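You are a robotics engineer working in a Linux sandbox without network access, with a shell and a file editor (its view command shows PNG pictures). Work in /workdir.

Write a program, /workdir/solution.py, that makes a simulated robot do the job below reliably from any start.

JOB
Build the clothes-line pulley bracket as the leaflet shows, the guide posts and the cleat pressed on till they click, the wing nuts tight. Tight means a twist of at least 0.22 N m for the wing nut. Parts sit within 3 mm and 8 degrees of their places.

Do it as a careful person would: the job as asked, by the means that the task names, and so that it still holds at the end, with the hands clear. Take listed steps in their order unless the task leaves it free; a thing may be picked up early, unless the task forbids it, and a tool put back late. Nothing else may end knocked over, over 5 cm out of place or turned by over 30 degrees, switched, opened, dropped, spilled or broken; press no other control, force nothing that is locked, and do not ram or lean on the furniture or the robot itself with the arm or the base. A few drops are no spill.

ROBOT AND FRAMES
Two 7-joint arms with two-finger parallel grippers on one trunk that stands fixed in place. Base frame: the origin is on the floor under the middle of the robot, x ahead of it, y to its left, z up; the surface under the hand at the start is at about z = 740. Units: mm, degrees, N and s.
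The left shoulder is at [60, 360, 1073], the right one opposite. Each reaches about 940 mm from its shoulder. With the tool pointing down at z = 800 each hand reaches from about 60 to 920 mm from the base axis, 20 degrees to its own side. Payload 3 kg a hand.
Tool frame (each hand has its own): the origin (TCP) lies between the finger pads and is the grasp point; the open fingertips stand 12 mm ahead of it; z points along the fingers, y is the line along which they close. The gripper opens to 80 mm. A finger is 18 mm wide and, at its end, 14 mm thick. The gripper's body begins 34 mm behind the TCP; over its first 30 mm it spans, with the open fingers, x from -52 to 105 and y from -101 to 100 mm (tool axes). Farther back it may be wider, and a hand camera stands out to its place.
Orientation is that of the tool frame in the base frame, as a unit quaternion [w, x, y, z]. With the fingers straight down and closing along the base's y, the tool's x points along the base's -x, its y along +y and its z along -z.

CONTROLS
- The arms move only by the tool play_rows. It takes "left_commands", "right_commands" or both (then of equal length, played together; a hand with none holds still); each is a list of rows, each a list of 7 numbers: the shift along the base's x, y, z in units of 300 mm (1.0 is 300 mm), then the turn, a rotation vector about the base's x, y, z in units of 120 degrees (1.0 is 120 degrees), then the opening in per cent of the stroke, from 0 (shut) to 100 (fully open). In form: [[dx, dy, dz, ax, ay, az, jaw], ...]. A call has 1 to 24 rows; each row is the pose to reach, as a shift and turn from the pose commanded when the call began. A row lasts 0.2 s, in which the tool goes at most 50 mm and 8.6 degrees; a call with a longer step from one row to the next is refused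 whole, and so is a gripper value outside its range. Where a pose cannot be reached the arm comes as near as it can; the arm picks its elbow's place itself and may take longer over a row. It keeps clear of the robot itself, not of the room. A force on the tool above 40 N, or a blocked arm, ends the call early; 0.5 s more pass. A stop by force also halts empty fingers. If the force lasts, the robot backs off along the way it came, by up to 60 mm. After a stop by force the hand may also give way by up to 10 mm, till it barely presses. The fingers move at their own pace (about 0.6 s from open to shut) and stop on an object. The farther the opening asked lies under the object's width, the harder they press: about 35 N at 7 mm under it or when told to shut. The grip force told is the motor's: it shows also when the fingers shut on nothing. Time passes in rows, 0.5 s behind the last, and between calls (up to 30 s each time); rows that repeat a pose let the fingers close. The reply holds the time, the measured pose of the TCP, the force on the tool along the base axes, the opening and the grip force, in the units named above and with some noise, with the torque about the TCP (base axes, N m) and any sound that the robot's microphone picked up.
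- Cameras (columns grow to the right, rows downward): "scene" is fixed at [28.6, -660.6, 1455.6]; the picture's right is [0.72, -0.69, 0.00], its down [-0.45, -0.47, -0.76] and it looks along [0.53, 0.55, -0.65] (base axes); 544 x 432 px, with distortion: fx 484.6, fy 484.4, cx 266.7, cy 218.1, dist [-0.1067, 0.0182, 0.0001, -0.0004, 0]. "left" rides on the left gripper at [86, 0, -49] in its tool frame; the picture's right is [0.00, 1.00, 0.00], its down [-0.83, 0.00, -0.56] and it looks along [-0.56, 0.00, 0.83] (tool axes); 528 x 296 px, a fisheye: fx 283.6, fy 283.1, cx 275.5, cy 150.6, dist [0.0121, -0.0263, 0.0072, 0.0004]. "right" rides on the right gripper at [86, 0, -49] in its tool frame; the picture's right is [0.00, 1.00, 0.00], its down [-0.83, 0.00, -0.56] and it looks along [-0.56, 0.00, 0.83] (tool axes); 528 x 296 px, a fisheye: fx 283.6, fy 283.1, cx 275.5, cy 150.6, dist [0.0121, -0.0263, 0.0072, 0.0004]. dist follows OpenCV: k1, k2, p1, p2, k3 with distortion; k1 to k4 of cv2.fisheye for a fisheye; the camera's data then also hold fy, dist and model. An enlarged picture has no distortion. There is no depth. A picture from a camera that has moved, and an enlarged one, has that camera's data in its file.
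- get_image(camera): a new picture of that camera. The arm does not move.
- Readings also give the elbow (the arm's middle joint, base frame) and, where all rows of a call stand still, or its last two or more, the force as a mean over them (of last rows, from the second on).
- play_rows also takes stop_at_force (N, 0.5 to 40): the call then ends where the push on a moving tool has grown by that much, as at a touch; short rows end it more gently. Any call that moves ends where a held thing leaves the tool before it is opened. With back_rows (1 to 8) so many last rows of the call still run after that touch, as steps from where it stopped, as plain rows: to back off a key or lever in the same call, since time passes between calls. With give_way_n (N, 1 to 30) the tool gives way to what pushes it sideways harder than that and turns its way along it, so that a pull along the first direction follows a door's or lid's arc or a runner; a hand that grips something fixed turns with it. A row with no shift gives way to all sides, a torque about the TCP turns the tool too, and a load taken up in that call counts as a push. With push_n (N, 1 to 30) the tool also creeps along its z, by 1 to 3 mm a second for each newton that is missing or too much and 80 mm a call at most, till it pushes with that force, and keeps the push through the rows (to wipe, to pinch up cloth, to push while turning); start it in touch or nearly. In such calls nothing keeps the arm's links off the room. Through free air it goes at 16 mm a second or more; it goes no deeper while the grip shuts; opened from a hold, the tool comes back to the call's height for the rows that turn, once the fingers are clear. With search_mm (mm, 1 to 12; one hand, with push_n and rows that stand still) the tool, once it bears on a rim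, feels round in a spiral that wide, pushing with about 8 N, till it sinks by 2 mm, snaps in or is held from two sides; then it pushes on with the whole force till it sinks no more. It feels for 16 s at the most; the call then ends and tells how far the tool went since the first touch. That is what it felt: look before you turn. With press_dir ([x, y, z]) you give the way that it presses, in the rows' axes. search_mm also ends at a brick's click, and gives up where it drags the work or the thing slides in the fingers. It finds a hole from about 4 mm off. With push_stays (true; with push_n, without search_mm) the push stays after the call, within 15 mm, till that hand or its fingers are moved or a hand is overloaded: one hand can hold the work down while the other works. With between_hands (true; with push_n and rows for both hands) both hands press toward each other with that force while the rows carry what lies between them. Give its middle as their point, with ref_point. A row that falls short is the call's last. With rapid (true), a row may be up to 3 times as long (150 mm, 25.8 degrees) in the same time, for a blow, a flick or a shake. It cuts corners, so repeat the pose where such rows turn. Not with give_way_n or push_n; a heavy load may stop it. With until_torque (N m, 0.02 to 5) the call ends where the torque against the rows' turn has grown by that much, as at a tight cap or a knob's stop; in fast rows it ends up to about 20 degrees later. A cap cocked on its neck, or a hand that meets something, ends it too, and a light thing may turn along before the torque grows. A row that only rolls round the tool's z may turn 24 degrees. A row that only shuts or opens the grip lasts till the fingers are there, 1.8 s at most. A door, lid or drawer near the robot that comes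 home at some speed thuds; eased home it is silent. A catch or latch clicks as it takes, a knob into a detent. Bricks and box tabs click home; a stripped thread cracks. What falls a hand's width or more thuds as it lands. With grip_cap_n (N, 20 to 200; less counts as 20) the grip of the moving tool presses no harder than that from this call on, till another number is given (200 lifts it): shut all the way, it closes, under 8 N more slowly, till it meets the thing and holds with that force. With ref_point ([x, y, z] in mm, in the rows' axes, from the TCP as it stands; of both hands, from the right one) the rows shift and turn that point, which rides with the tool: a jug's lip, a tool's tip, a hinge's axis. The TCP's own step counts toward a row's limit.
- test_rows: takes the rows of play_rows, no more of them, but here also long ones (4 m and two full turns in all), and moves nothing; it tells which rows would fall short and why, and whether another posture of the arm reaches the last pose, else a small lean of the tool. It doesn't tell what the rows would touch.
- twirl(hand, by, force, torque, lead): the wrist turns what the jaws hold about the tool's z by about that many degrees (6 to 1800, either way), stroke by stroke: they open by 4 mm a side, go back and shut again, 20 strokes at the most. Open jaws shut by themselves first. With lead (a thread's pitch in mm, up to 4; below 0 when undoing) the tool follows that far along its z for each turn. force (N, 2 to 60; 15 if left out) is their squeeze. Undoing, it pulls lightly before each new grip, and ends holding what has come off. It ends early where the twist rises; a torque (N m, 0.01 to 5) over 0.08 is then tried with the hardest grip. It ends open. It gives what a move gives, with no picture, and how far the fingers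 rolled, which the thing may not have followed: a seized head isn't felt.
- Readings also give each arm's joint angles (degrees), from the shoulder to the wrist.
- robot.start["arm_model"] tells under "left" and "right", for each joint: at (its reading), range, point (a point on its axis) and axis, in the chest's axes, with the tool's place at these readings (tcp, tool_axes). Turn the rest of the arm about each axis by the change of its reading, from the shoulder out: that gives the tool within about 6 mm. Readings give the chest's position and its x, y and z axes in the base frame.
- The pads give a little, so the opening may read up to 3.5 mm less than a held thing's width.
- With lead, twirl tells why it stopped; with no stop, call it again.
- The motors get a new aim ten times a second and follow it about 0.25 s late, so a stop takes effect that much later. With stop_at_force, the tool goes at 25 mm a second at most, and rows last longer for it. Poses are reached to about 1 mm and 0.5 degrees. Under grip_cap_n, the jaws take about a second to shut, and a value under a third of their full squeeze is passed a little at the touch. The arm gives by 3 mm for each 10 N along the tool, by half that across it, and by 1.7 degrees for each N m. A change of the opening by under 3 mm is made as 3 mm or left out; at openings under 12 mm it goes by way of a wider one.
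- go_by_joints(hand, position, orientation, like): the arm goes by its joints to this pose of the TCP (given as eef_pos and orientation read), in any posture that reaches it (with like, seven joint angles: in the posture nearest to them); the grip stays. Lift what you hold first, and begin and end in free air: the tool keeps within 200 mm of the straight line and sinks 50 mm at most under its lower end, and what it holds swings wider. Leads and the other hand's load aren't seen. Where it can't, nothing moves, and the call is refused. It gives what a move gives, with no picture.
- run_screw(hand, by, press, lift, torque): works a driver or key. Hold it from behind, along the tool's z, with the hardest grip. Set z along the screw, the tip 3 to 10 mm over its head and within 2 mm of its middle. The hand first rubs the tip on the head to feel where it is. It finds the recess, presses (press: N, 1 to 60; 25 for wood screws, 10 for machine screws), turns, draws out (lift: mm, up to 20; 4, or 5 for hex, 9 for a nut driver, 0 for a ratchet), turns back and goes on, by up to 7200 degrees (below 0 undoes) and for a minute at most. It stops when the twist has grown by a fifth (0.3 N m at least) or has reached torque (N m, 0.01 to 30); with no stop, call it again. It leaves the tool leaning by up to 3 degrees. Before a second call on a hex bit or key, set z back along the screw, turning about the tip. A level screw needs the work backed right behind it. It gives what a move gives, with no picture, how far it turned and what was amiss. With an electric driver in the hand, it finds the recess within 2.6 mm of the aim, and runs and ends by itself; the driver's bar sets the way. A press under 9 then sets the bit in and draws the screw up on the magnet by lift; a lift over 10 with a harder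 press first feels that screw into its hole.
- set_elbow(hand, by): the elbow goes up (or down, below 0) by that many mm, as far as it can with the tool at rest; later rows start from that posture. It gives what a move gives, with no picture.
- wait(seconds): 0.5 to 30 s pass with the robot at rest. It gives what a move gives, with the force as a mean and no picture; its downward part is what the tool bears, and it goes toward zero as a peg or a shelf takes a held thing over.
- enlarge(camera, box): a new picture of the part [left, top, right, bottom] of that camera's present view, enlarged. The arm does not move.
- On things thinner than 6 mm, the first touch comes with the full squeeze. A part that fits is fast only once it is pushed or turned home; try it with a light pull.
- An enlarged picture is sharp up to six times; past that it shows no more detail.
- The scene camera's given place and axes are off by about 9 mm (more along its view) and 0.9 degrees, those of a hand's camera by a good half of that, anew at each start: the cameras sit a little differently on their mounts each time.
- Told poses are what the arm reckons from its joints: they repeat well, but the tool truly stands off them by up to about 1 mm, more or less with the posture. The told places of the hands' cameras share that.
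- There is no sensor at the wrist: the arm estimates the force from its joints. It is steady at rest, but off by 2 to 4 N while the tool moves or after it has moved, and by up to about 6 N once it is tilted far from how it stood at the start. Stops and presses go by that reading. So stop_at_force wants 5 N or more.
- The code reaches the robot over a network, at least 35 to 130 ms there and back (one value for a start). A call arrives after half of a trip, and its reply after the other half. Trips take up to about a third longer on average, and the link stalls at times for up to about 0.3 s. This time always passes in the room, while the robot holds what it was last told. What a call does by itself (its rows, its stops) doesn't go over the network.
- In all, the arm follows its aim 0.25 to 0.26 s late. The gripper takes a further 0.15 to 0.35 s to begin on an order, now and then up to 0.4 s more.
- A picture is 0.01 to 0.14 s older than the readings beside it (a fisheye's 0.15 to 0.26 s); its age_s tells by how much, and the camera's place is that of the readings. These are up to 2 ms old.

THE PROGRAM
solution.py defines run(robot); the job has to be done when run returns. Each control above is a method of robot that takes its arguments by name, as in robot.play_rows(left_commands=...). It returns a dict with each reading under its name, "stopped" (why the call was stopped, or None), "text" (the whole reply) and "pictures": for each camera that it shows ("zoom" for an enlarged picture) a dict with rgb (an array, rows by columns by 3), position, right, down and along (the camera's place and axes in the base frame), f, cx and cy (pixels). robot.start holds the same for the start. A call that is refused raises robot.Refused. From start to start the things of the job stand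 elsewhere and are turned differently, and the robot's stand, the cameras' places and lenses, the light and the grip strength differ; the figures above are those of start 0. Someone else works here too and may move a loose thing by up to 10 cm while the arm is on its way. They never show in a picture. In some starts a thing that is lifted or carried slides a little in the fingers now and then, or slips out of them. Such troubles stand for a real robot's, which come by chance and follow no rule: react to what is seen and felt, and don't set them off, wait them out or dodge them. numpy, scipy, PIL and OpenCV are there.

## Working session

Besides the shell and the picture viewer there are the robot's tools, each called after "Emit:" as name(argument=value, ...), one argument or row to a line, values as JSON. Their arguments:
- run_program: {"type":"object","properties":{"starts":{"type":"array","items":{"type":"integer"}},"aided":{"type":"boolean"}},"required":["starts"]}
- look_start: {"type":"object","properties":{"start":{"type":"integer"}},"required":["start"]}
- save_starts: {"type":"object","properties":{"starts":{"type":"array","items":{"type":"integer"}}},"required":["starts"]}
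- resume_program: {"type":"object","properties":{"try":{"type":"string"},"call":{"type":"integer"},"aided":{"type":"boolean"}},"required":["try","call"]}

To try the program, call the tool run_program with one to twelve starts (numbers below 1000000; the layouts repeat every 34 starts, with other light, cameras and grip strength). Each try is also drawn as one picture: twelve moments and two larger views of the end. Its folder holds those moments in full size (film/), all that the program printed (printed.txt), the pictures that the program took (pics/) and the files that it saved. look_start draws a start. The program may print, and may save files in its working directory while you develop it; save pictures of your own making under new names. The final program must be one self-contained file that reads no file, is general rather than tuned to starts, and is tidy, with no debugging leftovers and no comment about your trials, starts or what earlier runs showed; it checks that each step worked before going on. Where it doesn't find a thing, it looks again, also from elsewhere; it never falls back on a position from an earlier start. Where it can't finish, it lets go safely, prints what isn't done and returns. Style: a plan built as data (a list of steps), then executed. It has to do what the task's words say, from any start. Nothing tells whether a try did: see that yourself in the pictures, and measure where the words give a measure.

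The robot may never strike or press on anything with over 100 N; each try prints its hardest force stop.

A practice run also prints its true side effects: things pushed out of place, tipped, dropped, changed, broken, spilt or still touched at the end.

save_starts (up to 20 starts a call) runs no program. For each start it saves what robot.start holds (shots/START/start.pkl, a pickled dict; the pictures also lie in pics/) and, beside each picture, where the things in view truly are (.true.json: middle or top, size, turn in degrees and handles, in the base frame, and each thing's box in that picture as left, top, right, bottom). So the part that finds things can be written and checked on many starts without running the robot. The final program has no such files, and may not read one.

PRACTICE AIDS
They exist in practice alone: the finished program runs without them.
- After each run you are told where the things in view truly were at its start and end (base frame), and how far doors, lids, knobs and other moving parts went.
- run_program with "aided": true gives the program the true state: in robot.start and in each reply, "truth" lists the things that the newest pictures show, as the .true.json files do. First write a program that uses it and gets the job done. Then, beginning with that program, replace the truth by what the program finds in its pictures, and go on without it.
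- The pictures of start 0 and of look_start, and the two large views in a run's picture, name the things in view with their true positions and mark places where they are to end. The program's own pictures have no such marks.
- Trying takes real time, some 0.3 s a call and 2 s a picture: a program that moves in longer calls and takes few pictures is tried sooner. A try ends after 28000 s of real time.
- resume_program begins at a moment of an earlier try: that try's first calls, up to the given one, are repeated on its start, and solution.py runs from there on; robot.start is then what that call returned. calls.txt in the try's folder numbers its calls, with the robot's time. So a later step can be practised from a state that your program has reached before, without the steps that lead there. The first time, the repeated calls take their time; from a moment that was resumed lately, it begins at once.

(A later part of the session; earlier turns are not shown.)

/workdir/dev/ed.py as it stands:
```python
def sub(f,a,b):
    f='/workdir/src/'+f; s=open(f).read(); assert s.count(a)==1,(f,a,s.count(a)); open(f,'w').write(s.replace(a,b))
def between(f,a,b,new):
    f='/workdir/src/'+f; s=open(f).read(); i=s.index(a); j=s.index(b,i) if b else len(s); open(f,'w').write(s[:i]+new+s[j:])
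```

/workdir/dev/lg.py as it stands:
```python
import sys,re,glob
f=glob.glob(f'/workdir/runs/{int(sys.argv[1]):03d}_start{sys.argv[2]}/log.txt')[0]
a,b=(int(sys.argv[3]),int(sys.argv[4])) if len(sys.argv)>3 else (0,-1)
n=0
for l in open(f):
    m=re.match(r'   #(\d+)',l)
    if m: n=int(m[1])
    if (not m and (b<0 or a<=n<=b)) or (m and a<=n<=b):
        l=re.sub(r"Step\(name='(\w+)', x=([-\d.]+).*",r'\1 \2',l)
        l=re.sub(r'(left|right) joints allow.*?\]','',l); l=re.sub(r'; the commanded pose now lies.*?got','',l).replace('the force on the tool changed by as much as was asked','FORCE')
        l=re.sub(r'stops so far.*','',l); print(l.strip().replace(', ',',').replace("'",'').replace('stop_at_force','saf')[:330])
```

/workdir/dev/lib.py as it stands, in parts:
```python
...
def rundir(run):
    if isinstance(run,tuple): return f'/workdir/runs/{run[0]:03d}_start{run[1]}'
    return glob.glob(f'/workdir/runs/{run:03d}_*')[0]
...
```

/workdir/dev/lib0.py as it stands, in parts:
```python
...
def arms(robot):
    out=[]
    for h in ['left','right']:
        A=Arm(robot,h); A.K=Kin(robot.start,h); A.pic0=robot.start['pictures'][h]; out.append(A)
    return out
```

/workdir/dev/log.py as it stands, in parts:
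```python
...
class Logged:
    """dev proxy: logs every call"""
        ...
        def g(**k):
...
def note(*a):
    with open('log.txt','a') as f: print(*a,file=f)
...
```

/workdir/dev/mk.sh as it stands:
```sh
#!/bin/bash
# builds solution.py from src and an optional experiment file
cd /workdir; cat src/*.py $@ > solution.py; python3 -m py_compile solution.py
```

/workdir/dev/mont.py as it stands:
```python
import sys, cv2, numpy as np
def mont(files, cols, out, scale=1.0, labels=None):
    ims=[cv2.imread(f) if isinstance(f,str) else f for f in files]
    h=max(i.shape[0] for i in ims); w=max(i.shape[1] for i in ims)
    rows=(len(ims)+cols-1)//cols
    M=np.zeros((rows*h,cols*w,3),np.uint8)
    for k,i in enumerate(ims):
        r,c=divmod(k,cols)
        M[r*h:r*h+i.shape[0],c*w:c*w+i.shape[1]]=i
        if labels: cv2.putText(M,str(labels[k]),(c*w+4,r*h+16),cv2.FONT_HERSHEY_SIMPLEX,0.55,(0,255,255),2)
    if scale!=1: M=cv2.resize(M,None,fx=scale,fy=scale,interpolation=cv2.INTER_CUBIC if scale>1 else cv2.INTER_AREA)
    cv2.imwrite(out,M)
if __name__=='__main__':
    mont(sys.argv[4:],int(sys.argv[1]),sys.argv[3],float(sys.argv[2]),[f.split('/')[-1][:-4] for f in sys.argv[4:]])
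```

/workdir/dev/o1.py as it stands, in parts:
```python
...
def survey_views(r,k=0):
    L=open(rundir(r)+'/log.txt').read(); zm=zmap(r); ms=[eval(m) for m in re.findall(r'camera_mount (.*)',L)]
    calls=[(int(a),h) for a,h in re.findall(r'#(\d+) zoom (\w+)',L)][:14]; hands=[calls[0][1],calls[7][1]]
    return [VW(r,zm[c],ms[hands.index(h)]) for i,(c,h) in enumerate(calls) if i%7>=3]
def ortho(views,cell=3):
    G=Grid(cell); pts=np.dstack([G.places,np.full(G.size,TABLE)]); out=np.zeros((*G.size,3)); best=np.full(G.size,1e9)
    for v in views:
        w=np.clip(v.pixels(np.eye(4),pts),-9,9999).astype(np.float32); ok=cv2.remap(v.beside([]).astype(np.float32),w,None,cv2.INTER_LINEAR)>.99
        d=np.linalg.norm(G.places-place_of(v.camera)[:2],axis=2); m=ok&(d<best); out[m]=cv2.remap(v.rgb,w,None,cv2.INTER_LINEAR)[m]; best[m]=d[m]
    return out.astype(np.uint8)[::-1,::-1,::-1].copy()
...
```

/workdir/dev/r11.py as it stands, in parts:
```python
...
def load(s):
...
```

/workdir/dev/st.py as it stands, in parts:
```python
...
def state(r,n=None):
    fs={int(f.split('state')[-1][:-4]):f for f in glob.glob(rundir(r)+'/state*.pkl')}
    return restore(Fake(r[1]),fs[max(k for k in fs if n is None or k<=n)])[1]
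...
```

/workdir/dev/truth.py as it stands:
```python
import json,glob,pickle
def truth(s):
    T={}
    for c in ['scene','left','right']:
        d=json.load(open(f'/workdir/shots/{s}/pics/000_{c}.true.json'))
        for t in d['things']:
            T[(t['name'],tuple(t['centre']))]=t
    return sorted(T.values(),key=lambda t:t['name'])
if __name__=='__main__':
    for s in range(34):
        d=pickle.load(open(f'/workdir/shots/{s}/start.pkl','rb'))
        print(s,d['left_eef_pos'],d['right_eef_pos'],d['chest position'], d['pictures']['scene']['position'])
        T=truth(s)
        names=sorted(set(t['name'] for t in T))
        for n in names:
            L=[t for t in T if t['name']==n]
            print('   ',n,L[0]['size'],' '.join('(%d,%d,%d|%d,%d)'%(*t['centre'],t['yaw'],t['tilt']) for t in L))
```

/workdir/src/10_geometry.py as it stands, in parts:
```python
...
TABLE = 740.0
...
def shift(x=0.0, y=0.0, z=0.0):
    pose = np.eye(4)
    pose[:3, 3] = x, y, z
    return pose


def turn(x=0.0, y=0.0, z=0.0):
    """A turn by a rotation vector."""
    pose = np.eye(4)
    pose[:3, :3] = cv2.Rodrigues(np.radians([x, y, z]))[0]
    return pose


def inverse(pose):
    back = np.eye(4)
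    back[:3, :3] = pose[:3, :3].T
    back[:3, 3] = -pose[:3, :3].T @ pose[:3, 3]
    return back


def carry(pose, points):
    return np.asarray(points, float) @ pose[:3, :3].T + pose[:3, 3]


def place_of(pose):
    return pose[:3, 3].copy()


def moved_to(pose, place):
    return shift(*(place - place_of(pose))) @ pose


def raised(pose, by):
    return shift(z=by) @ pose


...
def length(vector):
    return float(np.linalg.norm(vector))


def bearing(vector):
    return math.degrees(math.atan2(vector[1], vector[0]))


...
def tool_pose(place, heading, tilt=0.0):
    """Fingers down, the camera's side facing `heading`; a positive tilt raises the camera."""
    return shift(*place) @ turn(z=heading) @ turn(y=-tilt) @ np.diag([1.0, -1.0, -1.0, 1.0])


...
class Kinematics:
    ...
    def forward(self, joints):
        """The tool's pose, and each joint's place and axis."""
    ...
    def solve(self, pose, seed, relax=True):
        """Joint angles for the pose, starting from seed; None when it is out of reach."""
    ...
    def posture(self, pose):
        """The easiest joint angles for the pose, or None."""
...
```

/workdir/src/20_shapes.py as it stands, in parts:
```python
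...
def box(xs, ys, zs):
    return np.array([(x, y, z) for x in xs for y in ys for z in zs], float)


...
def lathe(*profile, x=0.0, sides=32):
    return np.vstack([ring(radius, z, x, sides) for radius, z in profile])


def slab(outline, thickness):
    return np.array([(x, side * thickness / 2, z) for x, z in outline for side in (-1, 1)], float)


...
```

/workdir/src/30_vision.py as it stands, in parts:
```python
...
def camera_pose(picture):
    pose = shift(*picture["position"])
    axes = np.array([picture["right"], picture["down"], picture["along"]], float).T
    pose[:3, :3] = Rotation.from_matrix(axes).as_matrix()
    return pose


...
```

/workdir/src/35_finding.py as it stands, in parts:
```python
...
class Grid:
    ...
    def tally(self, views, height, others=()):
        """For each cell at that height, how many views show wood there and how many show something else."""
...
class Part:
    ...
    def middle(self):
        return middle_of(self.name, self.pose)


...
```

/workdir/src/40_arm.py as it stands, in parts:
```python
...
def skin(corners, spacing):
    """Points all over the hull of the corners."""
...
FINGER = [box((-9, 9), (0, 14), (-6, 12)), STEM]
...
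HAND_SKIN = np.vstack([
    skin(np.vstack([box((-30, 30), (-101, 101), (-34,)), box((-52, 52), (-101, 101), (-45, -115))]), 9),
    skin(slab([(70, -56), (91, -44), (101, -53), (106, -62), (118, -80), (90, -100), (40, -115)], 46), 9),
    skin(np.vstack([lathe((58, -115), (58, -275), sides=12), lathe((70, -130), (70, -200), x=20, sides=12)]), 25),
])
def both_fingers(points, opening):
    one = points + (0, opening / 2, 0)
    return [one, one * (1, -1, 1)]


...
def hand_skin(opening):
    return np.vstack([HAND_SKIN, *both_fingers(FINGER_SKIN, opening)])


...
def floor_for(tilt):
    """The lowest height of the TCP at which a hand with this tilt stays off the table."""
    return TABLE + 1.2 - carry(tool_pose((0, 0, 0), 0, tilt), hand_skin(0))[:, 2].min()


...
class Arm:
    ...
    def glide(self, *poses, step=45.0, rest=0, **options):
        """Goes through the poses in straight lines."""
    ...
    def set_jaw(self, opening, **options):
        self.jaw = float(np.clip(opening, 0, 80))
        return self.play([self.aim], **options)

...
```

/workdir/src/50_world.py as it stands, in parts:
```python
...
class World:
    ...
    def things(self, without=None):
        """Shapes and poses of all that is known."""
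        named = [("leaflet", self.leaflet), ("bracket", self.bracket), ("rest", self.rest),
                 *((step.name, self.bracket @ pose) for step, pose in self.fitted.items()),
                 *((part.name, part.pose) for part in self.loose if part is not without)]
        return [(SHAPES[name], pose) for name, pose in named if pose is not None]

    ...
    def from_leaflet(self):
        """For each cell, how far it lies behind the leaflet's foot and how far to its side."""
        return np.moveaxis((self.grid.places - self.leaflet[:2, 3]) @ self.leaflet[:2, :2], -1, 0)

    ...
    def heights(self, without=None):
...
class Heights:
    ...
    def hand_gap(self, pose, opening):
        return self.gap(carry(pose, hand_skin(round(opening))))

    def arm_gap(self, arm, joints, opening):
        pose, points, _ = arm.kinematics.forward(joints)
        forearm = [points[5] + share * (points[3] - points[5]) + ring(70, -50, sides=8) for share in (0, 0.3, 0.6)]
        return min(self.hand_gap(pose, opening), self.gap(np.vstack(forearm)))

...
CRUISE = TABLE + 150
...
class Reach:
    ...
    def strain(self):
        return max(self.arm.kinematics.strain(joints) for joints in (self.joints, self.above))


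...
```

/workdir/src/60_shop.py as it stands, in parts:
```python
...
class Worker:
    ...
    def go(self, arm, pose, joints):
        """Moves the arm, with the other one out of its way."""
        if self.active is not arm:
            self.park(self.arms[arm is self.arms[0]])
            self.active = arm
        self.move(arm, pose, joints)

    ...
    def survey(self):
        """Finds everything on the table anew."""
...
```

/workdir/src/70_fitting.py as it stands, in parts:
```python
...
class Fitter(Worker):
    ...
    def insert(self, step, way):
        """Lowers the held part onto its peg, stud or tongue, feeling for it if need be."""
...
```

View /workdir/a.png

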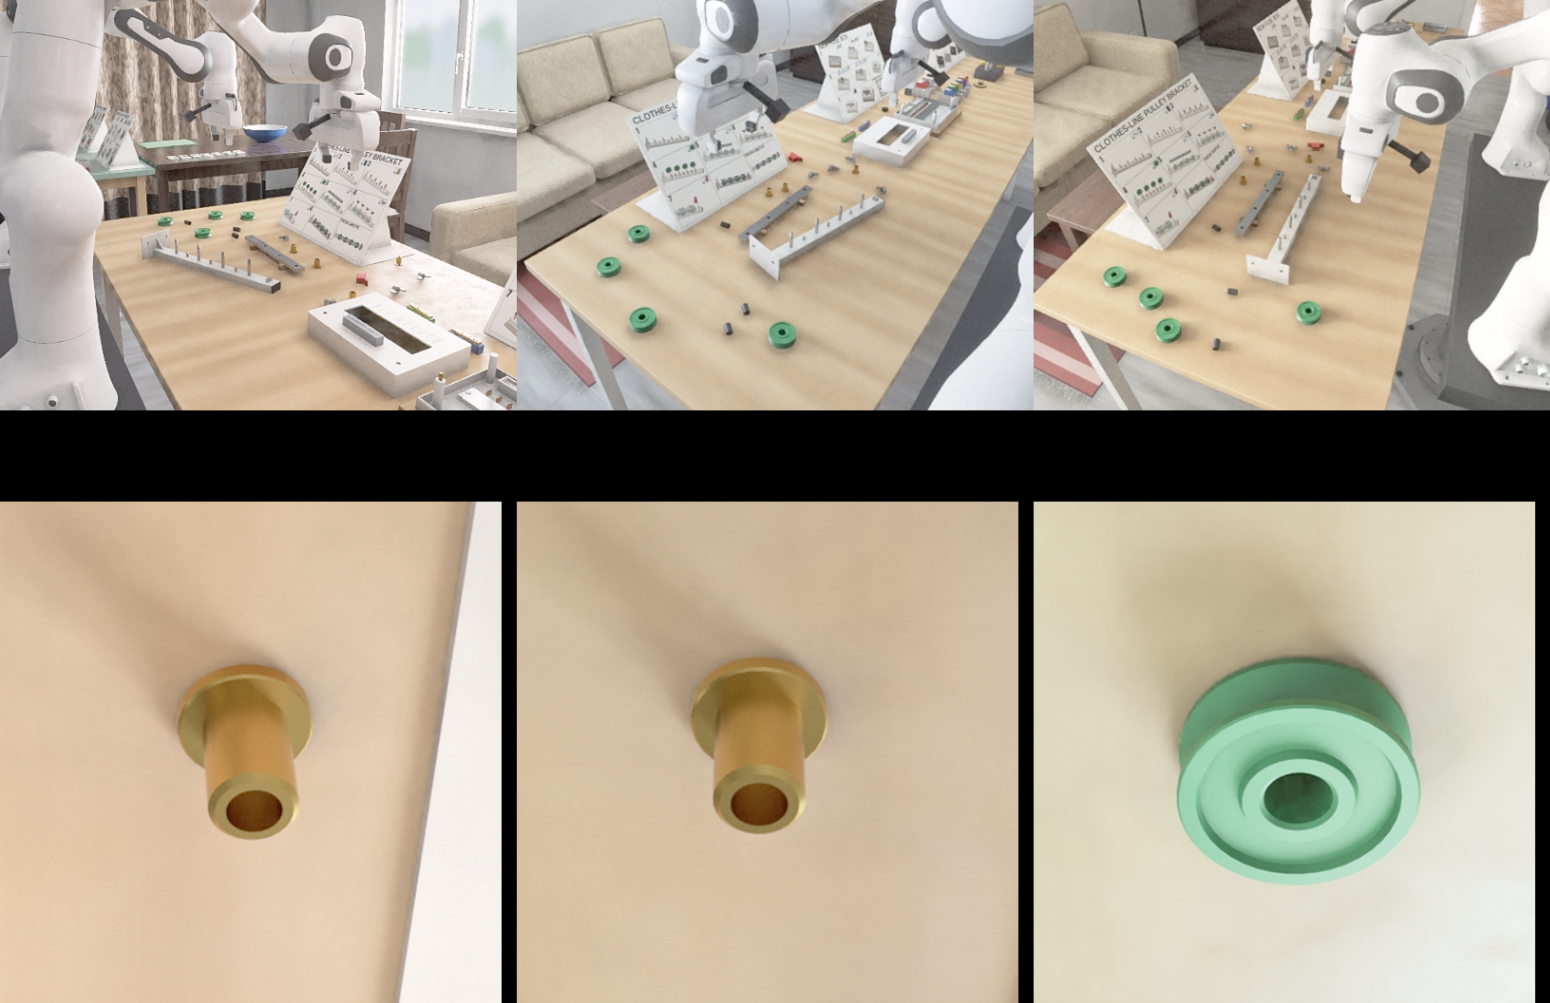

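```bash
cd /workdir/dev; cat > b4.py <<'E'
from st import *
for s,name,at in ((40,'bush',(891,-147)),(66,'bush',(882,-325))):
    W=state((23,s)); p=min((p for p in W.world.loose if p.name==name),key=lambda p:length(p.middle[:2]-at)); h=W.world.heights(without=p)
    arm=W.arms[1]; K=arm.kinematics
    if s==40:
        print(K.low,K.high,[round(floor_for(t)-TABLE,1) for t in (30,45,50,54,58,62,66)])
        for e in (10,20,30,38,50): print(e,max(round(length(place_of(t)-207*t[:3,2]-K.shoulder)) for j in range(-60,120,10) for t in [K.forward(np.array([0,40,0,e,0,j,0.]))[0]]))
    res=[]
    for hd in range(180,300,5):
      for tilt in (20,30,38,45,50,54,58,62):
        for roll in (-8,0,8):
          for dy in (-25,0,25):
            for dz in (3,7):
              t=tool_pose(p.middle+(0,0,3),hd,tilt)@turn(x=roll)@shift(0,dy,-dz)
              op=30+2*abs(dy)
              low=carry(t,hand_skin(op))[:,2].min(); t=raised(t,max(0,TABLE+1.2-low))
              if carry(t,(0,0,dz))[2]>TABLE+21: continue
              gp=h.hand_gap(t,op)
              if gp<0: continue
              w=length(place_of(t)-207*t[:3,2]-K.shoulder)
              res.append((round(w),hd,tilt,roll,dy,dz,t))
    res.sort(key=lambda r:r[0])
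    for sel in (lambda r:True,lambda r:r[3]==0,lambda r:r[3]==0 and r[4]==0):
      for r in [r for r in res if sel(r)][:3]:
        j=K.posture(r[6]); print(s,r[:6],None if j is None else (j.round(),h.arm_gap(arm,j,30)))
      print()
E
python3 b4.py
```

```text
[-164.  -99. -164.    6. -164.  -33. -209.] [164.  99. 164. 174. 164. 179. 119.] [np.float64(16.1), np.float64(16.0), np.float64(15.8), np.float64(16.8), np.float64(21.5), np.float64(26.0), np.float64(30.4)]
10 800
20 806
30 807
38 804
50 793
```

```bash
cd /workdir/dev; sed -i 's/range(180,300,5)/range(-20,110,5)/' b4.py; python3 b4.py | tail -24
```

```text
40 (793, 80, 50, -8, 0, 7) (array([ 5., 86.,  9., 33., 50., 49., 77.]), 1.2051504273861156)
40 (797, 60, 50, 8, 0, 3) None
40 (804, 75, 50, -8, 25, 3) None

40 (806, 65, 50, 0, 25, 3) None
40 (808, 75, 50, 0, 0, 7) None
40 (819, 70, 50, 0, 25, 3) None

40 (808, 75, 50, 0, 0, 7) None
40 (822, 80, 50, 0, 0, 7) None
40 (823, 80, 50, 0, 0, 3) None

66 (742, 40, 50, 8, 0, 7) (array([-7., 68.,  8., 64., 68., 36., 77.]), 0.012418299436490088)
66 (754, 45, 50, 8, 0, 7) (array([-7., 70.,  7., 61., 65., 41., 77.]), 1.2459022466962324)
66 (756, 45, 50, 8, 0, 3) (array([-7., 70.,  7., 60., 64., 41., 77.]), 0.7954559153181435)

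66 (768, 60, 45, 0, 0, 7) (array([-5., 72.,  4., 57., 56., 45., 76.]), 1.3201170869465386)
66 (778, 55, 45, 0, 25, 7) (array([-5., 76.,  3., 49., 56., 44., 82.]), 3.7653919966438707)
66 (780, 65, 50, 0, 0, 7) (array([-8., 75.,  7., 51., 56., 51., 72.]), 0.4776244079374692)

66 (768, 60, 45, 0, 0, 7) (array([-5., 72.,  4., 57., 56., 45., 76.]), 1.3201170869465386)
66 (780, 65, 50, 0, 0, 7) (array([-8., 75.,  7., 51., 56., 51., 72.]), 0.4776244079374692)
66 (781, 65, 45, 0, 0, 7) (array([-6., 75.,  4., 51., 53., 51., 76.]), 4.126347495962136)
```

```bash
cd /workdir/dev; cat > b5.py <<'E'
from st import *
ims=[]
for s in range(34):
    d=pickle.load(open(f'/workdir/shots/{s}/start.pkl','rb')); p=d['pictures']['scene']; cam=camera_pose(p)
    for h in ('left','right'):
        t=shift(*d[h+'_eef_pos']); t[:3,:3]=Rotation.from_quat(np.roll(d[h+'_orientation'],-1)).as_matrix()
        def px(P):
            L=carry(inverse(cam)@t,P); K=np.array([[p['f'],0,p['cx']],[0,p.get('fy',p['f']),p['cy']],[0,0,1]])
            return cv2.projectPoints(L,np.zeros(3),np.zeros(3),K,np.array(p['dist']))[0][:,0]
        c=px(np.array([[15,0,-90.]]))[0]; dist=length(place_of(t)-place_of(cam)); R=int(170*p['f']/dist)
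        if R<c[0]<544-R and R*.7<c[1]<432-R*.7:
            k=380/(2*R); M=np.array([[k,0,190-k*c[0]],[0,k,190-k*c[1]]]); im=cv2.warpAffine(p['rgb'][:,:,::-1].copy(),M,(380,380),flags=cv2.INTER_CUBIC)
            for P in (np.vstack([box((-30, 30), (-101, 101), (-34,)), box((-52, 52), (-101, 101), (-45, -115))]),slab([(70, -56), (91, -44), (101, -53), (106, -62), (118, -80), (90, -100), (40, -115)], 46),np.vstack([lathe((58, -115), (58, -275), sides=12), lathe((70, -130), (70, -200), x=20, sides=12)]),*both_fingers(FINGER[0],80)):
                q=px(P)@M[:,:2].T+M[:,2]; cv2.polylines(im,[cv2.convexHull(q.astype(np.int32))],True,(0,0,255),1)
            e=carry(inverse(t),place_of(cam)); ims.append((dist,bearing(e),im,f'{bearing(e):.0f} {e[2]:.0f}'))
ims.sort(key=lambda a:a[0]); ims=sorted(ims[:12],key=lambda a:a[1])
mont([a[2] for a in ims],4,'/workdir/a.png',1,[a[3] for a in ims])
E
python3 b5.py
```

```text
(no output)
```

View /workdir/a.png

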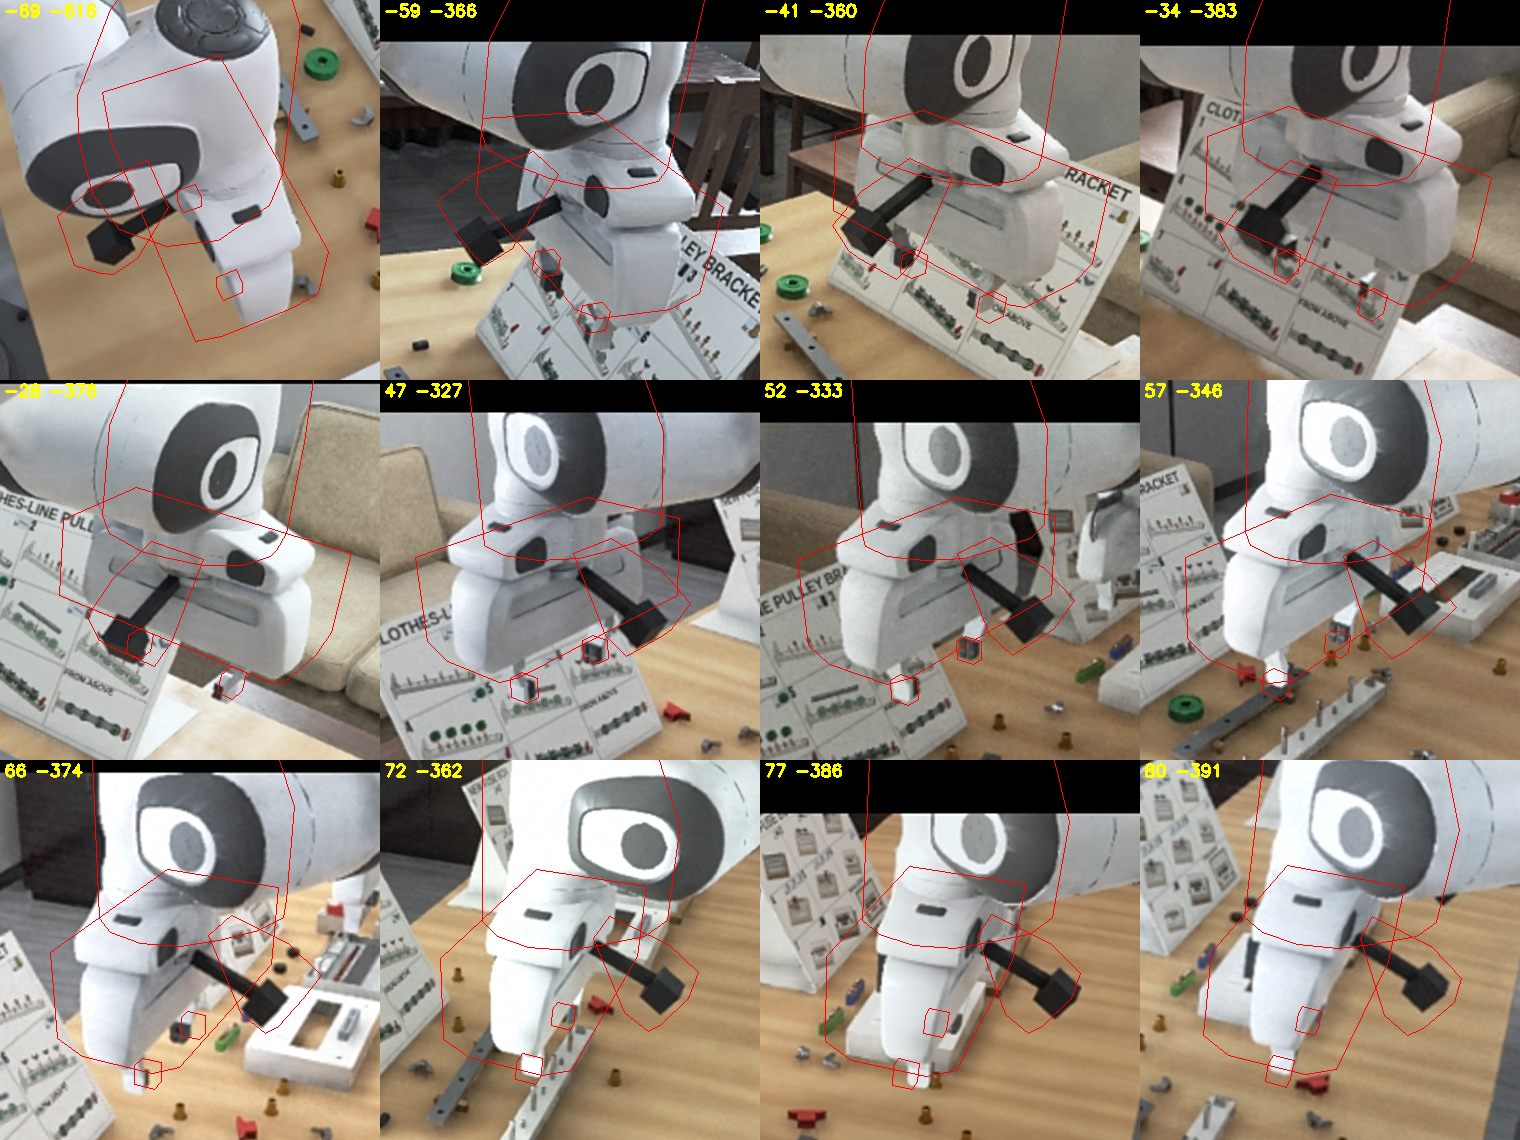

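```bash
cd /workdir/dev; cat > exp7.py <<'E'

def run(robot):
    robot=Logged(robot); W=Fitter(robot); W.survey(); h=W.world.heights(); g=W.world.grid
    arm=W.arms[0]
    near=(np.abs(g.places[...,0]-560)<120)&(np.abs(g.places[...,1]-380)<150)&W.world.bare
    room=np.minimum(h.room,np.roll(h.room,60,axis=0))*near
    place=g.places[np.unravel_index(room.argmax(),room.shape)]; note('place',place,room.max())
    for tilt,roll in ((0,0),(60,0),(68,0),(74,0),(0,25),(0,-25),(0,45),(0,-45),(30,25),(30,-25),(50,20),(50,-20),(62,15),(62,-15),(-35,0)):
        heading=0 if tilt>0 else 180 if tilt<0 else 90
        if tilt==0 and roll<0: heading=-90
        pose=tool_pose((*place,CRUISE),heading,tilt)@turn(x=roll)
        j=arm.kinematics.posture(pose)
        if j is None: note('PROBE',tilt,roll,'no ik'); continue
        model=-carry(moved_to(pose,np.zeros(3)),hand_skin(0))[:,2].min()
        try:
            W.go(arm,pose,j); arm.set_jaw(0)
            arm.glide(moved_to(pose,np.r_[place,TABLE+model+10]),rest=1)
            st=arm.glide(moved_to(pose,np.r_[place,TABLE-2]),step=2.5,stop_at_force=6)
            note('PROBE',tilt,roll,'down',(-pose[2,:3]).round(3).tolist(),'model %.1f real %.1f'%(model,arm.pose[2,3]-TABLE),st,arm.force)
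            arm.glide(pose)
        except Trouble as e: note('PROBE',tilt,roll,e)
E
cd ..; bash dev/mk.sh dev/log.py dev/trace.py dev/exp7.py; cd dev; python3 - <<'E'
from truth import *
import numpy as np
for s in range(34):
    P=np.array([t['centre'][:2] for t in truth(s)]); best=max((min(np.linalg.norm(P-(x,y),axis=1).min(),np.linalg.norm(P-(x-120,y),axis=1).min()),x,y) for x in range(440,680,20) for y in range(230,530,20))
    print(s,round(best[0]),end='; ')
E
```

```text
0 242; 1 205; 2 172; 3 143; 4 282; 5 230; 6 113; 7 119; 8 158; 9 141; 10 172; 11 232; 12 299; 13 203; 14 222; 15 146; 16 115; 17 285; 18 149; 19 227; 20 164; 21 325; 22 114; 23 159; 24 137; 25 179; 26 143; 27 154; 28 168; 29 168; 30 165; 31 124; 32 224; 33 170; 
```

Emit:
run_program(
  starts=[21],
)

```text
start 21: the program ran to its end; ended at 114 s after 71 calls; force stops 0; side effects: none; picture: runs/024_start21/film.png
truly, at the start (base frame, mm): pulley bracket arm middle [577.0, -72.0, 771.0], turned -86.0 degrees; keeper bar middle [682.0, -20.0, 758.0], turned -91.0 degrees; flanged bush middle [666.0, -375.0, 751.0], turned 56.0 degrees; line pulley middle [748.0, 223.0, 748.0], turned 46.0 degrees; flanged bush middle [759.0, -241.0, 751.0], turned -83.0 degrees; line pulley middle [761.0, -36.0, 748.0], turned 177.0 degrees; flanged bush middle [689.0, -224.0, 751.0], turned 132.0 degrees; line pulley middle [762.0, 346.0, 748.0], turned 1.0 degrees; flanged bush middle [445.0, -428.0, 751.0], turned 15.0 degrees; line pulley middle [871.0, 331.0, 748.0], turned 98.0 degrees; wing nut middle [771.0, -149.0, 748.0], turned -159.0 degrees; wing nut middle [575.0, -345.0, 748.0], turned -32.0 degrees; wing nut middle [732.0, -423.0, 748.0], turned -2.0 degrees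; wing nut middle [826.0, -320.0, 748.0], turned -140.0 degrees; guide post middle [507.0, 159.0, 747.0], turned -176.0 degrees; guide post middle [695.0, 308.0, 747.0], turned 130.0 degrees
truly, at the end (base frame, mm): pulley bracket arm middle [577.0, -72.0, 771.0], turned -86.0 degrees; keeper bar middle [682.0, -20.0, 758.0], turned -91.0 degrees; flanged bush middle [666.0, -375.0, 751.0], turned 56.0 degrees; line pulley middle [748.0, 223.0, 748.0], turned 46.0 degrees; flanged bush middle [759.0, -241.0, 751.0], turned -83.0 degrees; line pulley middle [761.0, -36.0, 748.0], turned 177.0 degrees; flanged bush middle [689.0, -224.0, 751.0], turned 132.0 degrees; line pulley middle [762.0, 346.0, 748.0], turned 1.0 degrees; flanged bush middle [445.0, -428.0, 751.0], turned 15.0 degrees; line pulley middle [871.0, 331.0, 748.0], turned 98.0 degrees; wing nut middle [771.0, -149.0, 748.0], turned -159.0 degrees; wing nut middle [575.0, -345.0, 748.0], turned -32.0 degrees; wing nut middle [732.0, -423.0, 748.0], turned -2.0 degrees; wing nut middle [826.0, -320.0, 748.0], turned -140.0 degrees; guide post middle [507.0, 159.0, 747.0], turned -176.0 degrees; guide post middle [695.0, 308.0, 747.0], turned 130.0 degrees
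```

```bash
cd /workdir/dev; python3 lg.py 24 21 | grep -E "PROBE|place" | cut -c1-150
```

```text
place [442. 400.] 238.20224
PROBE 0 0 down [-0.0,-0.0,1.0] model 12.0 real 12.3 True [0.1 0.7 1.2]
PROBE 60 0 no ik
PROBE 68 0 no ik
PROBE 74 0 no ik
PROBE 0 25 down [-0.0,0.423,0.906] model 16.8 real 16.8 True [0.3 0.2 0.8]
PROBE 0 -25 down [-0.0,-0.423,0.906] model 16.8 real 16.8 True [-0.2  1.6  0.9]
PROBE 0 45 down [-0.0,0.707,0.707] model 47.4 real 41.8 True [ 0.2  0.4 -0.5]
PROBE 0 -45 down [-0.0,-0.707,0.707] model 47.4 real 40.7 True [0.  1.8 2. ]
PROBE 30 25 down [-0.5,0.366,0.785] model 27.6 real 18.8 True [ 1.6 -1.4 -0.4]
PROBE 30 -25 down [-0.5,-0.366,0.785] model 27.6 real 18.8 True [ 1.3  1.5 -1.5]
PROBE 50 20 no ik
PROBE 50 -20 down [-0.766,-0.22,0.604] model 34.9 real 17.1 True [ 1.5  2.5 -0.9]
PROBE 62 15 no ik
PROBE 62 -15 no ik
PROBE -35 0 no ik
```

```bash
cd /workdir/dev; python3 - <<'E'
s=open('exp7.py').read()
s=s.replace("place=g.places[np.unravel_index(room.argmax(),room.shape)]; note('place',place,room.max())","place=np.array([560.,470.])")
s=s.replace("((0,0),(60,0),(68,0),(74,0),(0,25),(0,-25),(0,45),(0,-45),(30,25),(30,-25),(50,20),(50,-20),(62,15),(62,-15),(-35,0))","((60,0),(68,0),(74,0),(62,15),(62,-15),(66,28),(66,-28),(50,38),(50,-38),(0,33),(0,62),(0,-62),(-33,0))")
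s=s.replace("""        heading=0 if tilt>0 else 180 if tilt<0 else 90
        if tilt==0 and roll<0: heading=-90
        pose=tool_pose((*place,CRUISE),heading,tilt)@turn(x=roll)
        j=arm.kinematics.posture(pose)
        if j is None: note('PROBE',tilt,roll,'no ik'); continue
""","""        opts=[]
        for heading in range(0,360,15):
            pose=tool_pose((*place,CRUISE),heading,tilt)@turn(x=roll)
            if not -10<bearing(pose[:3,2])<75: continue
            low=moved_to(pose,np.r_[place,TABLE+15]); jl=arm.kinematics.posture(low)
            j=None if jl is None else arm.kinematics.solve(pose,jl,relax=False)
            if j is not None: opts.append((arm.kinematics.strain(j)+arm.kinematics.strain(jl),heading,pose,j))
        if not opts: note('PROBE',tilt,roll,'no ik'); continue
        _,heading,pose,j=min(opts,key=lambda o:o[0])
""")
open('exp7.py','w').write(s)
E
cd ..; bash dev/mk.sh dev/log.py dev/trace.py dev/exp7.py
```

```text
(no output)
```

Emit:
run_program(
  starts=[21],
)

```text
start 21: the program ran to its end; ended at 174 s after 104 calls; force stops 0; side effects: none; picture: runs/025_start21/film.png
truly, at the start (base frame, mm): pulley bracket arm middle [577.0, -72.0, 771.0], turned -86.0 degrees; keeper bar middle [682.0, -20.0, 758.0], turned -91.0 degrees; flanged bush middle [666.0, -375.0, 751.0], turned 56.0 degrees; line pulley middle [748.0, 223.0, 748.0], turned 46.0 degrees; flanged bush middle [759.0, -241.0, 751.0], turned -83.0 degrees; line pulley middle [761.0, -36.0, 748.0], turned 177.0 degrees; flanged bush middle [689.0, -224.0, 751.0], turned 132.0 degrees; line pulley middle [762.0, 346.0, 748.0], turned 1.0 degrees; flanged bush middle [445.0, -428.0, 751.0], turned 15.0 degrees; line pulley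 middle [871.0, 331.0, 748.0], turned 98.0 degrees; wing nut middle [771.0, -149.0, 748.0], turned -159.0 degrees; wing nut middle [575.0, -345.0, 748.0], turned -32.0 degrees; wing nut middle [732.0, -423.0, 748.0], turned -2.0 degrees; wing nut middle [826.0, -320.0, 748.0], turned -140.0 degrees; guide post middle [507.0, 159.0, 747.0], turned -176.0 degrees; guide post middle [695.0, 308.0, 747.0], turned 130.0 degrees
truly, at the end (base frame, mm): pulley bracket arm middle [577.0, -72.0, 771.0], turned -86.0 degrees; keeper bar middle [682.0, -20.0, 758.0], turned -91.0 degrees; flanged bush middle [666.0, -375.0, 751.0], turned 56.0 degrees; line pulley middle [748.0, 223.0, 748.0], turned 46.0 degrees; flanged bush middle [759.0, -241.0, 751.0], turned -83.0 degrees; line pulley middle [761.0, -36.0, 748.0], turned 177.0 degrees; flanged bush middle [689.0, -224.0, 751.0], turned 132.0 degrees; line pulley middle [762.0, 346.0, 748.0], turned 1.0 degrees; flanged bush middle [445.0, -428.0, 751.0], turned 15.0 degrees; line pulley middle [871.0, 331.0, 748.0], turned 98.0 degrees; wing nut middle [771.0, -149.0, 748.0], turned -159.0 degrees; wing nut middle [575.0, -345.0, 748.0], turned -32.0 degrees; wing nut middle [732.0, -423.0, 748.0], turned -2.0 degrees; wing nut middle [826.0, -320.0, 748.0], turned -140.0 degrees; guide post middle [507.0, 159.0, 747.0], turned -176.0 degrees; guide post middle [695.0, 308.0, 747.0], turned 130.0 degrees
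```

```bash
cd /workdir/dev; python3 lg.py 25 21 | grep -E "PROBE|place" | cut -c1-150
```

```text
PROBE 60 0 down [-0.866,-0.0,0.5] model 22.5 real 22.3 True [ 1.2 -0.7 -0.5]
PROBE 68 0 down [-0.927,-0.0,0.375] model 31.4 real 31.3 True [ 0.  -1.5 -1.6]
PROBE 74 0 down [-0.961,-0.0,0.276] model 37.6 real 37.7 True [ 1.3 -2.  -0.2]
PROBE 62 15 down [-0.883,0.122,0.453] model 37.8 real 27.2 True [ 0.9 -1.6 -1.9]
PROBE 62 -15 down [-0.883,-0.122,0.453] model 37.8 real 27.0 True [-0.6 -1.5 -2.1]
PROBE 66 28 down [-0.914,0.191,0.359] model 50.6 real 34.3 True [-0.6 -2.2  0. ]
PROBE 66 -28 down [-0.914,-0.191,0.359] model 50.6 real 34.4 True [ 0.9 -2.1 -1.9]
PROBE 50 38 down [-0.766,0.396,0.507] model 57.0 real 30.4 True [ 0.2 -1.8 -0.2]
PROBE 50 -38 down [-0.766,-0.396,0.507] model 57.0 real 29.3 True [-1.7 -2.7  0.2]
PROBE 0 33 down [-0.0,0.545,0.839] model 26.5 real 21.3 True [ 0.3 -1.3 -0.7]
PROBE 0 62 down [-0.0,0.883,0.469] model 73.2 real 68.0 True [ 1.6 -0.4 -0.8]
PROBE 0 -62 down [-0.0,-0.883,0.469] model 73.2 real 68.0 True [ 1.  -2.6 -0.5]
PROBE -33 0 down [0.545,-0.0,0.839] model 15.0 real 10.5 True [ 0.5 -0.4  0.1]
```

```bash
cd /workdir/dev; python3 - <<'E'
from ed import *
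sub('40_arm.py','''    skin(np.vstack([box((-30, 30), (-101, 101), (-34,)), box((-52, 52), (-101, 101), (-45, -115))]), 9),
''','''    skin(np.vstack([box((-x, x), (-y, y), zs) for x, y, zs in
                    ((16, 94, [-34]), (20, 70, [-34]), (17, 100, [-40]), (24, 103, [-55, -100]), (33, 55, [-65]))]), 6),
    skin(box((-52, 0), (-16, 16), (-45, -100)), 6),
    skin(box((-42, 42), (-95, 95), (-100, -140)), 14),
''')
E
python3 - <<'E'
import sys; sys.path.insert(0,'/workdir/dev')
from lib import *
import re
print(len(HAND_SKIN),len(hand_skin(0)))
for r in (24,25):
  for l in open(rundir(r)+'/log.txt'):
    m=re.match(r'PROBE (\S+) (\S+) down (\[.*?\]) model \S+ real (\S+)',l)
    if m: print(m[1],m[2],round((hand_skin(0)@eval(m[3])).max(),1),m[4],end=' | ')
E
python3 b4.py | tail -24
```

```text
2795 3521
0 0 12.0 12.3 | 0 25 16.8 16.8 | 0 -25 16.8 16.8 | 0 45 42.4 41.8 | 0 -45 42.4 40.7 | 30 25 19.0 18.8 | 30 -25 19.0 18.8 | 50 -20 17.2 17.1 | 60 0 22.5 22.3 | 68 0 31.3 31.3 | 74 0 37.6 37.7 | 62 15 27.5 27.2 | 62 -15 27.5 27.0 | 66 28 34.4 34.3 | 66 -28 34.4 34.4 | 50 38 32.3 30.4 | 50 -38 32.3 29.3 | 0 33 22.7 21.3 | 0 62 69.5 68.0 | 0 -62 69.5 68.0 | -33 0 15.0 10.5 | 40 (744, 60, 58, -8, 0, 7) (array([ 3., 75., 16., 55., 75., 25., 62.]), 1.267343229977996)
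40 (753, 45, 58, 8, 0, 7) (array([ 4., 76., 13., 54., 74., 31., 73.]), 1.2439302719653824)
40 (754, 55, 58, 0, 0, 7) (array([ 4., 76., 14., 53., 72., 31., 69.]), 1.2488082737630748)

40 (754, 55, 58, 0, 0, 7) (array([ 4., 76., 14., 53., 72., 31., 69.]), 1.2488082737630748)
40 (757, 55, 54, 0, 0, 7) (array([ 6., 76., 10., 52., 69., 31., 75.]), 2.3515459418686078)
40 (757, 55, 58, 0, 0, 3) (array([ 4., 77., 13., 52., 72., 31., 70.]), 1.2486000287290153)

40 (754, 55, 58, 0, 0, 7) (array([ 4., 76., 14., 53., 72., 31., 69.]), 1.2488082737630748)
40 (757, 55, 54, 0, 0, 7) (array([ 6., 76., 10., 52., 69., 31., 75.]), 2.3515459418686078)
40 (757, 55, 58, 0, 0, 3) (array([ 4., 77., 13., 52., 72., 31., 70.]), 1.2486000287290153)

66 (710, 40, 58, -8, 25, 7) (array([-14.,  71.,  24.,  64.,  86.,  15.,  50.]), 1.2001035057079434)
66 (717, 25, 58, 8, 25, 7) (array([-13.,  70.,  20.,  65.,  84.,  21.,  62.]), 1.2656665298811731)
66 (720, 35, 58, 0, 25, 7) (array([-13.,  71.,  20.,  64.,  82.,  21.,  59.]), 1.2789289248003115)

66 (720, 35, 58, 0, 25, 7) (array([-13.,  71.,  20.,  64.,  82.,  21.,  59.]), 1.2789289248003115)
66 (722, 35, 58, 0, 25, 3) (array([-12.,  71.,  19.,  63.,  82.,  21.,  60.]), 1.275042799711514)
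66 (723, 35, 54, 0, 25, 7) (array([-9., 70., 15., 64., 78., 21., 67.]), 2.5403317528920297)

66 (726, 45, 58, 0, 0, 7) (array([-13.,  69.,  18.,  67.,  76.,  29.,  59.]), 1.2685838413900683)
66 (728, 45, 58, 0, 0, 3) (array([-13.,  69.,  18.,  66.,  76.,  29.,  60.]), 0.6178219973968453)
66 (729, 45, 54, 0, 0, 7) (array([-10.,  69.,  15.,  67.,  73.,  29.,  65.]), 0.8793460544752634)
```

```bash
cd /workdir/dev; cat > b6.py <<'E'
from st import *
from o1 import survey_views, ortho
ims=[]
for r in [(23,s) for s in (38,40,43,45,48,51,55,58,62,63,66)]+[(12,s) for s in (0,3,12,15)]:
    W=state(r,40); V=survey_views(r); w=W.world; wood,other=w.grid.tally(V,0,w.things()); wood=wood>.5
    depth,across=w.from_leaflet(); lanes=np.floor(across/20)
    before,behind=(set(lanes[wood&(depth>n)&(depth<f)]) for n,f in ((-35,-8),(25,110)))
    print('%3d'%r[1],''.join('#' if l in before and l not in behind else '.' if l in before else ',' if l in behind else ' ' for l in range(45,-50,-1)))
    if r[1]==62:
        o=ortho(V,2); ims+=[o[100:450],(wood[::-1,::-1,None]*o)[100:450]]
mont(ims,1,'/workdir/a.png',1)
E
python3 b6.py
```

```text
 38                    .................####################..................###...,              
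 40                     ................####################........,...........##......#,         
 43                    .................####################...................##.....,            
 45                    ...........,,....####################..,................###...              
 48                     ...............############## ######....................##......#.,        
 51                     ,......,,,......####################....................##                 
 55                        .............####################.........................,             
 58                      ...............####################....................##......#,         
 62                        ......##....#####################......................##......#....,   
 63                     ....,,..........####################....................##..,              
 66                     ................####################.....................,                 
  0                     ................####################...................###                 
  3                       .............#####################..,..................##.....#          
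 12                     ...,,...........####################...................##                  
 15                    .................####################...................##..#               
```

View /workdir/a.png

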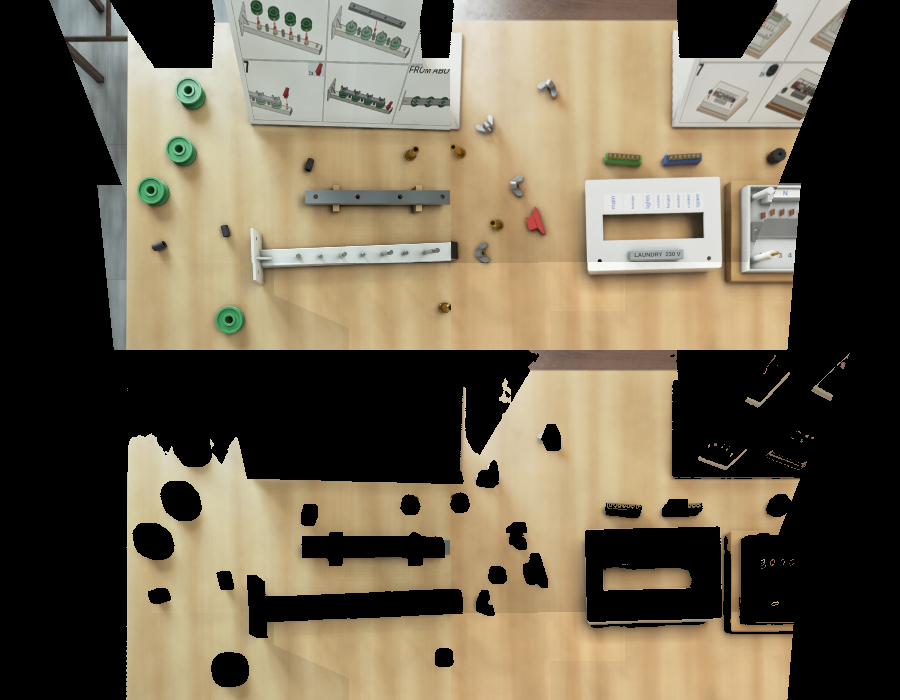

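```bash
cd /workdir/dev; python3 lg.py 23 55 1240 1246 | cut -c1-170; echo; python3 lg.py 23 51 41 43 | cut -c1-330;  python3 lg.py 23 55 108 109 | cut -c1-330; python3 lg.py 23 58 403 405 | cut -c1-330; python3 lg.py 23 38 126 128 | cut -c1-250;  echo; python3 lg.py 23 43 200 203 | cut -c1-330; echo; python3 lg.py 23 43 448 451 | cut -c1-200; python3 lg.py 23 55 | grep -E "firm_up|snug" | tr '\n' ';'
```

```text
#1240 1671.7 r go_b  p=[730.7,-432.7,889.8] F=[-0.1,-0.8,1.3] M=-0.06 w=54.6 g=0.0
#1241 zoom right
measure nut True 0.90 (732.3,-414.4,748.4|yaw-0.7 lean90.0 to-91)
#1242 1672.7 r play1  p=[730.7,-432.6,889.9] F=[-0.1,-0.7,1.4] M=-0.05 w=54.6 g=0.0
#1243 1674.1 r play4  p=[731.5,-434.1,777.2] F=[-1.2,-0.8,1.3] M=-0.06 w=54.6 g=0.0
#1244 1676.6 r play10 {saf: 7.0} p=[732.2,-433.9,752.9] F=[-1.8,0.0,1.2] M=-0.15 w=54.6 g=0.1
#1245 1678.0 r play1  p=[732.2,-433.9,753.0] F=[-1.7,0.0,1.2] M=-0.16 w=0.0 g=33.0
#1246 1679.1 r play1  p=[732.2,-433.9,753.0] F=[-1.7,-0.1,1.2] M=-0.14 w=54.9 g=0.0
TROUBLE 1246 the fingers did not get the nut

#41 53.4 l play1  p=[692.1,89.8,756.1] F=[0.0,0.0,0.9] M=0.03 w=12.7 g=48.3
#42 54.6 l play3  p=[691.3,89.9,889.5] F=[0.6,-0.3,-2.3] M=0.01 w=12.2 g=48.5
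pick left post tilt -20 w=12.2
#43 57.2 l go_b  p=[393.0,-10.5,854.2] F=[-0.6,-2.3,3.3] M=-0.24 w=0.0 g=36.6 stopped (left hand): the held thing left the tool; the commanded pose is now the measured one
TROUBLE 43 the hand did not get through
#108 136.5 l play3  p=[452.1,-92.2,890.0] F=[1.9,-1.2,-1.4] M=0.07 w=12.6 g=43.2
pick left post tilt -20 w=12.6
#109 139.7 l go_b  p=[396.4,-50.3,849.7] F=[2.0,-0.2,-0.6] M=0.27 w=0.0 g=30.4 stopped (left hand): the held thing left the tool; the commanded pose is now the measured one heard: thud
TROUBLE 109 the hand did not get through
#403 559.8 l play1  p=[716.2,448.2,753.2] F=[0.5,-0.2,0.2] M=0.13 w=51.1 g=37.2
#404 561.2 l play4  p=[715.6,448.5,889.1] F=[0.9,0.4,-1.8] M=0.1 w=51.1 g=37.4
pick left pulley tilt 0 w=51.1
#405 562.9 l go_b  p=[645.4,350.6,894.6] F=[-0.7,-0.4,0.5] M=-0.11 w=20.1 g=0.1 stopped (left hand): the held thing left the tool; the commanded pose is now the measured one heard: thud
TROUBLE 405 the hand did not get through
#126 155.3 r play1  p=[431.4,237.3,755.9] F=[0.7,-1.2,1.2] M=0.08 w=12.6 g=44.3
#127 156.4 r play3  p=[432.2,236.5,890.0] F=[1.8,-0.6,0.3] M=-0.07 w=12.6 g=44.3
pick right post tilt -20 w=12.6
#128 go_by_joints REFUSED it found no way there; nothing moved
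TROUBLE 128 the robot refused a move: it found no way there; nothing moved

#200 260.8 l play4  p=[388.2,-82.9,781.5] F=[-0.1,-1.0,1.5] M=-0.24 w=37.2 g=0.1
#201 263.4 l play10 {saf: 7.0} p=[387.9,-82.9,757.5] F=[-0.9,2.0,3.3] M=-0.14 w=37.2 g=0.0
#202 264.6 l play1  p=[387.9,-82.9,757.6] F=[-0.7,1.8,3.6] M=-0.14 w=12.9 g=36.0
#203 265.8 l play3  p=[387.0,-82.4,888.0] F=[0.1,-1.0,1.1] M=-0.08 w=0.0 g=26.4 stopped in row 3 (left hand): the held thing left the tool; the commanded pose is now the measured one
TROUBLE 203 the hand was held back on its way up

#448 zoom left
measure bar True 0.97 (672.4,21.4,754.0|yaw102.7 lean0.0 to0)
#449 617.8 l play1  p=[670.6,24.6,889.3] F=[0.1,0.2,-0.6] M=-0.08 w=40.0 g=0.1
#450 619.2 l play4  p=[672.2,23.8,786.1] F=[0.4,0.3,0.9] M=-0.17 w=40.0 g=0.1
#451 621.9 l play10 {saf: 7.0} p=[672.2,24.2,767.0] F=[1.4,0.7,3.3] M=-0.3 w=40.0 g=0.1 stopped in row 10 (left hand): FORCE
TROUBLE 451 the fingers met something over the bar
snug False;snug True;firm_up 26 lasting 0.33;firm_up 12 lasting 0.76;snug True;firm_up 26 lasting 0.70;firm_up 24 lasting 0.64;firm_up 22 lasting 0.94;snug False;snug True;firm_up 26 lasting 0.49;snug False;snug False;snug False;snug True;firm_up 26 lasting 0.56;
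```

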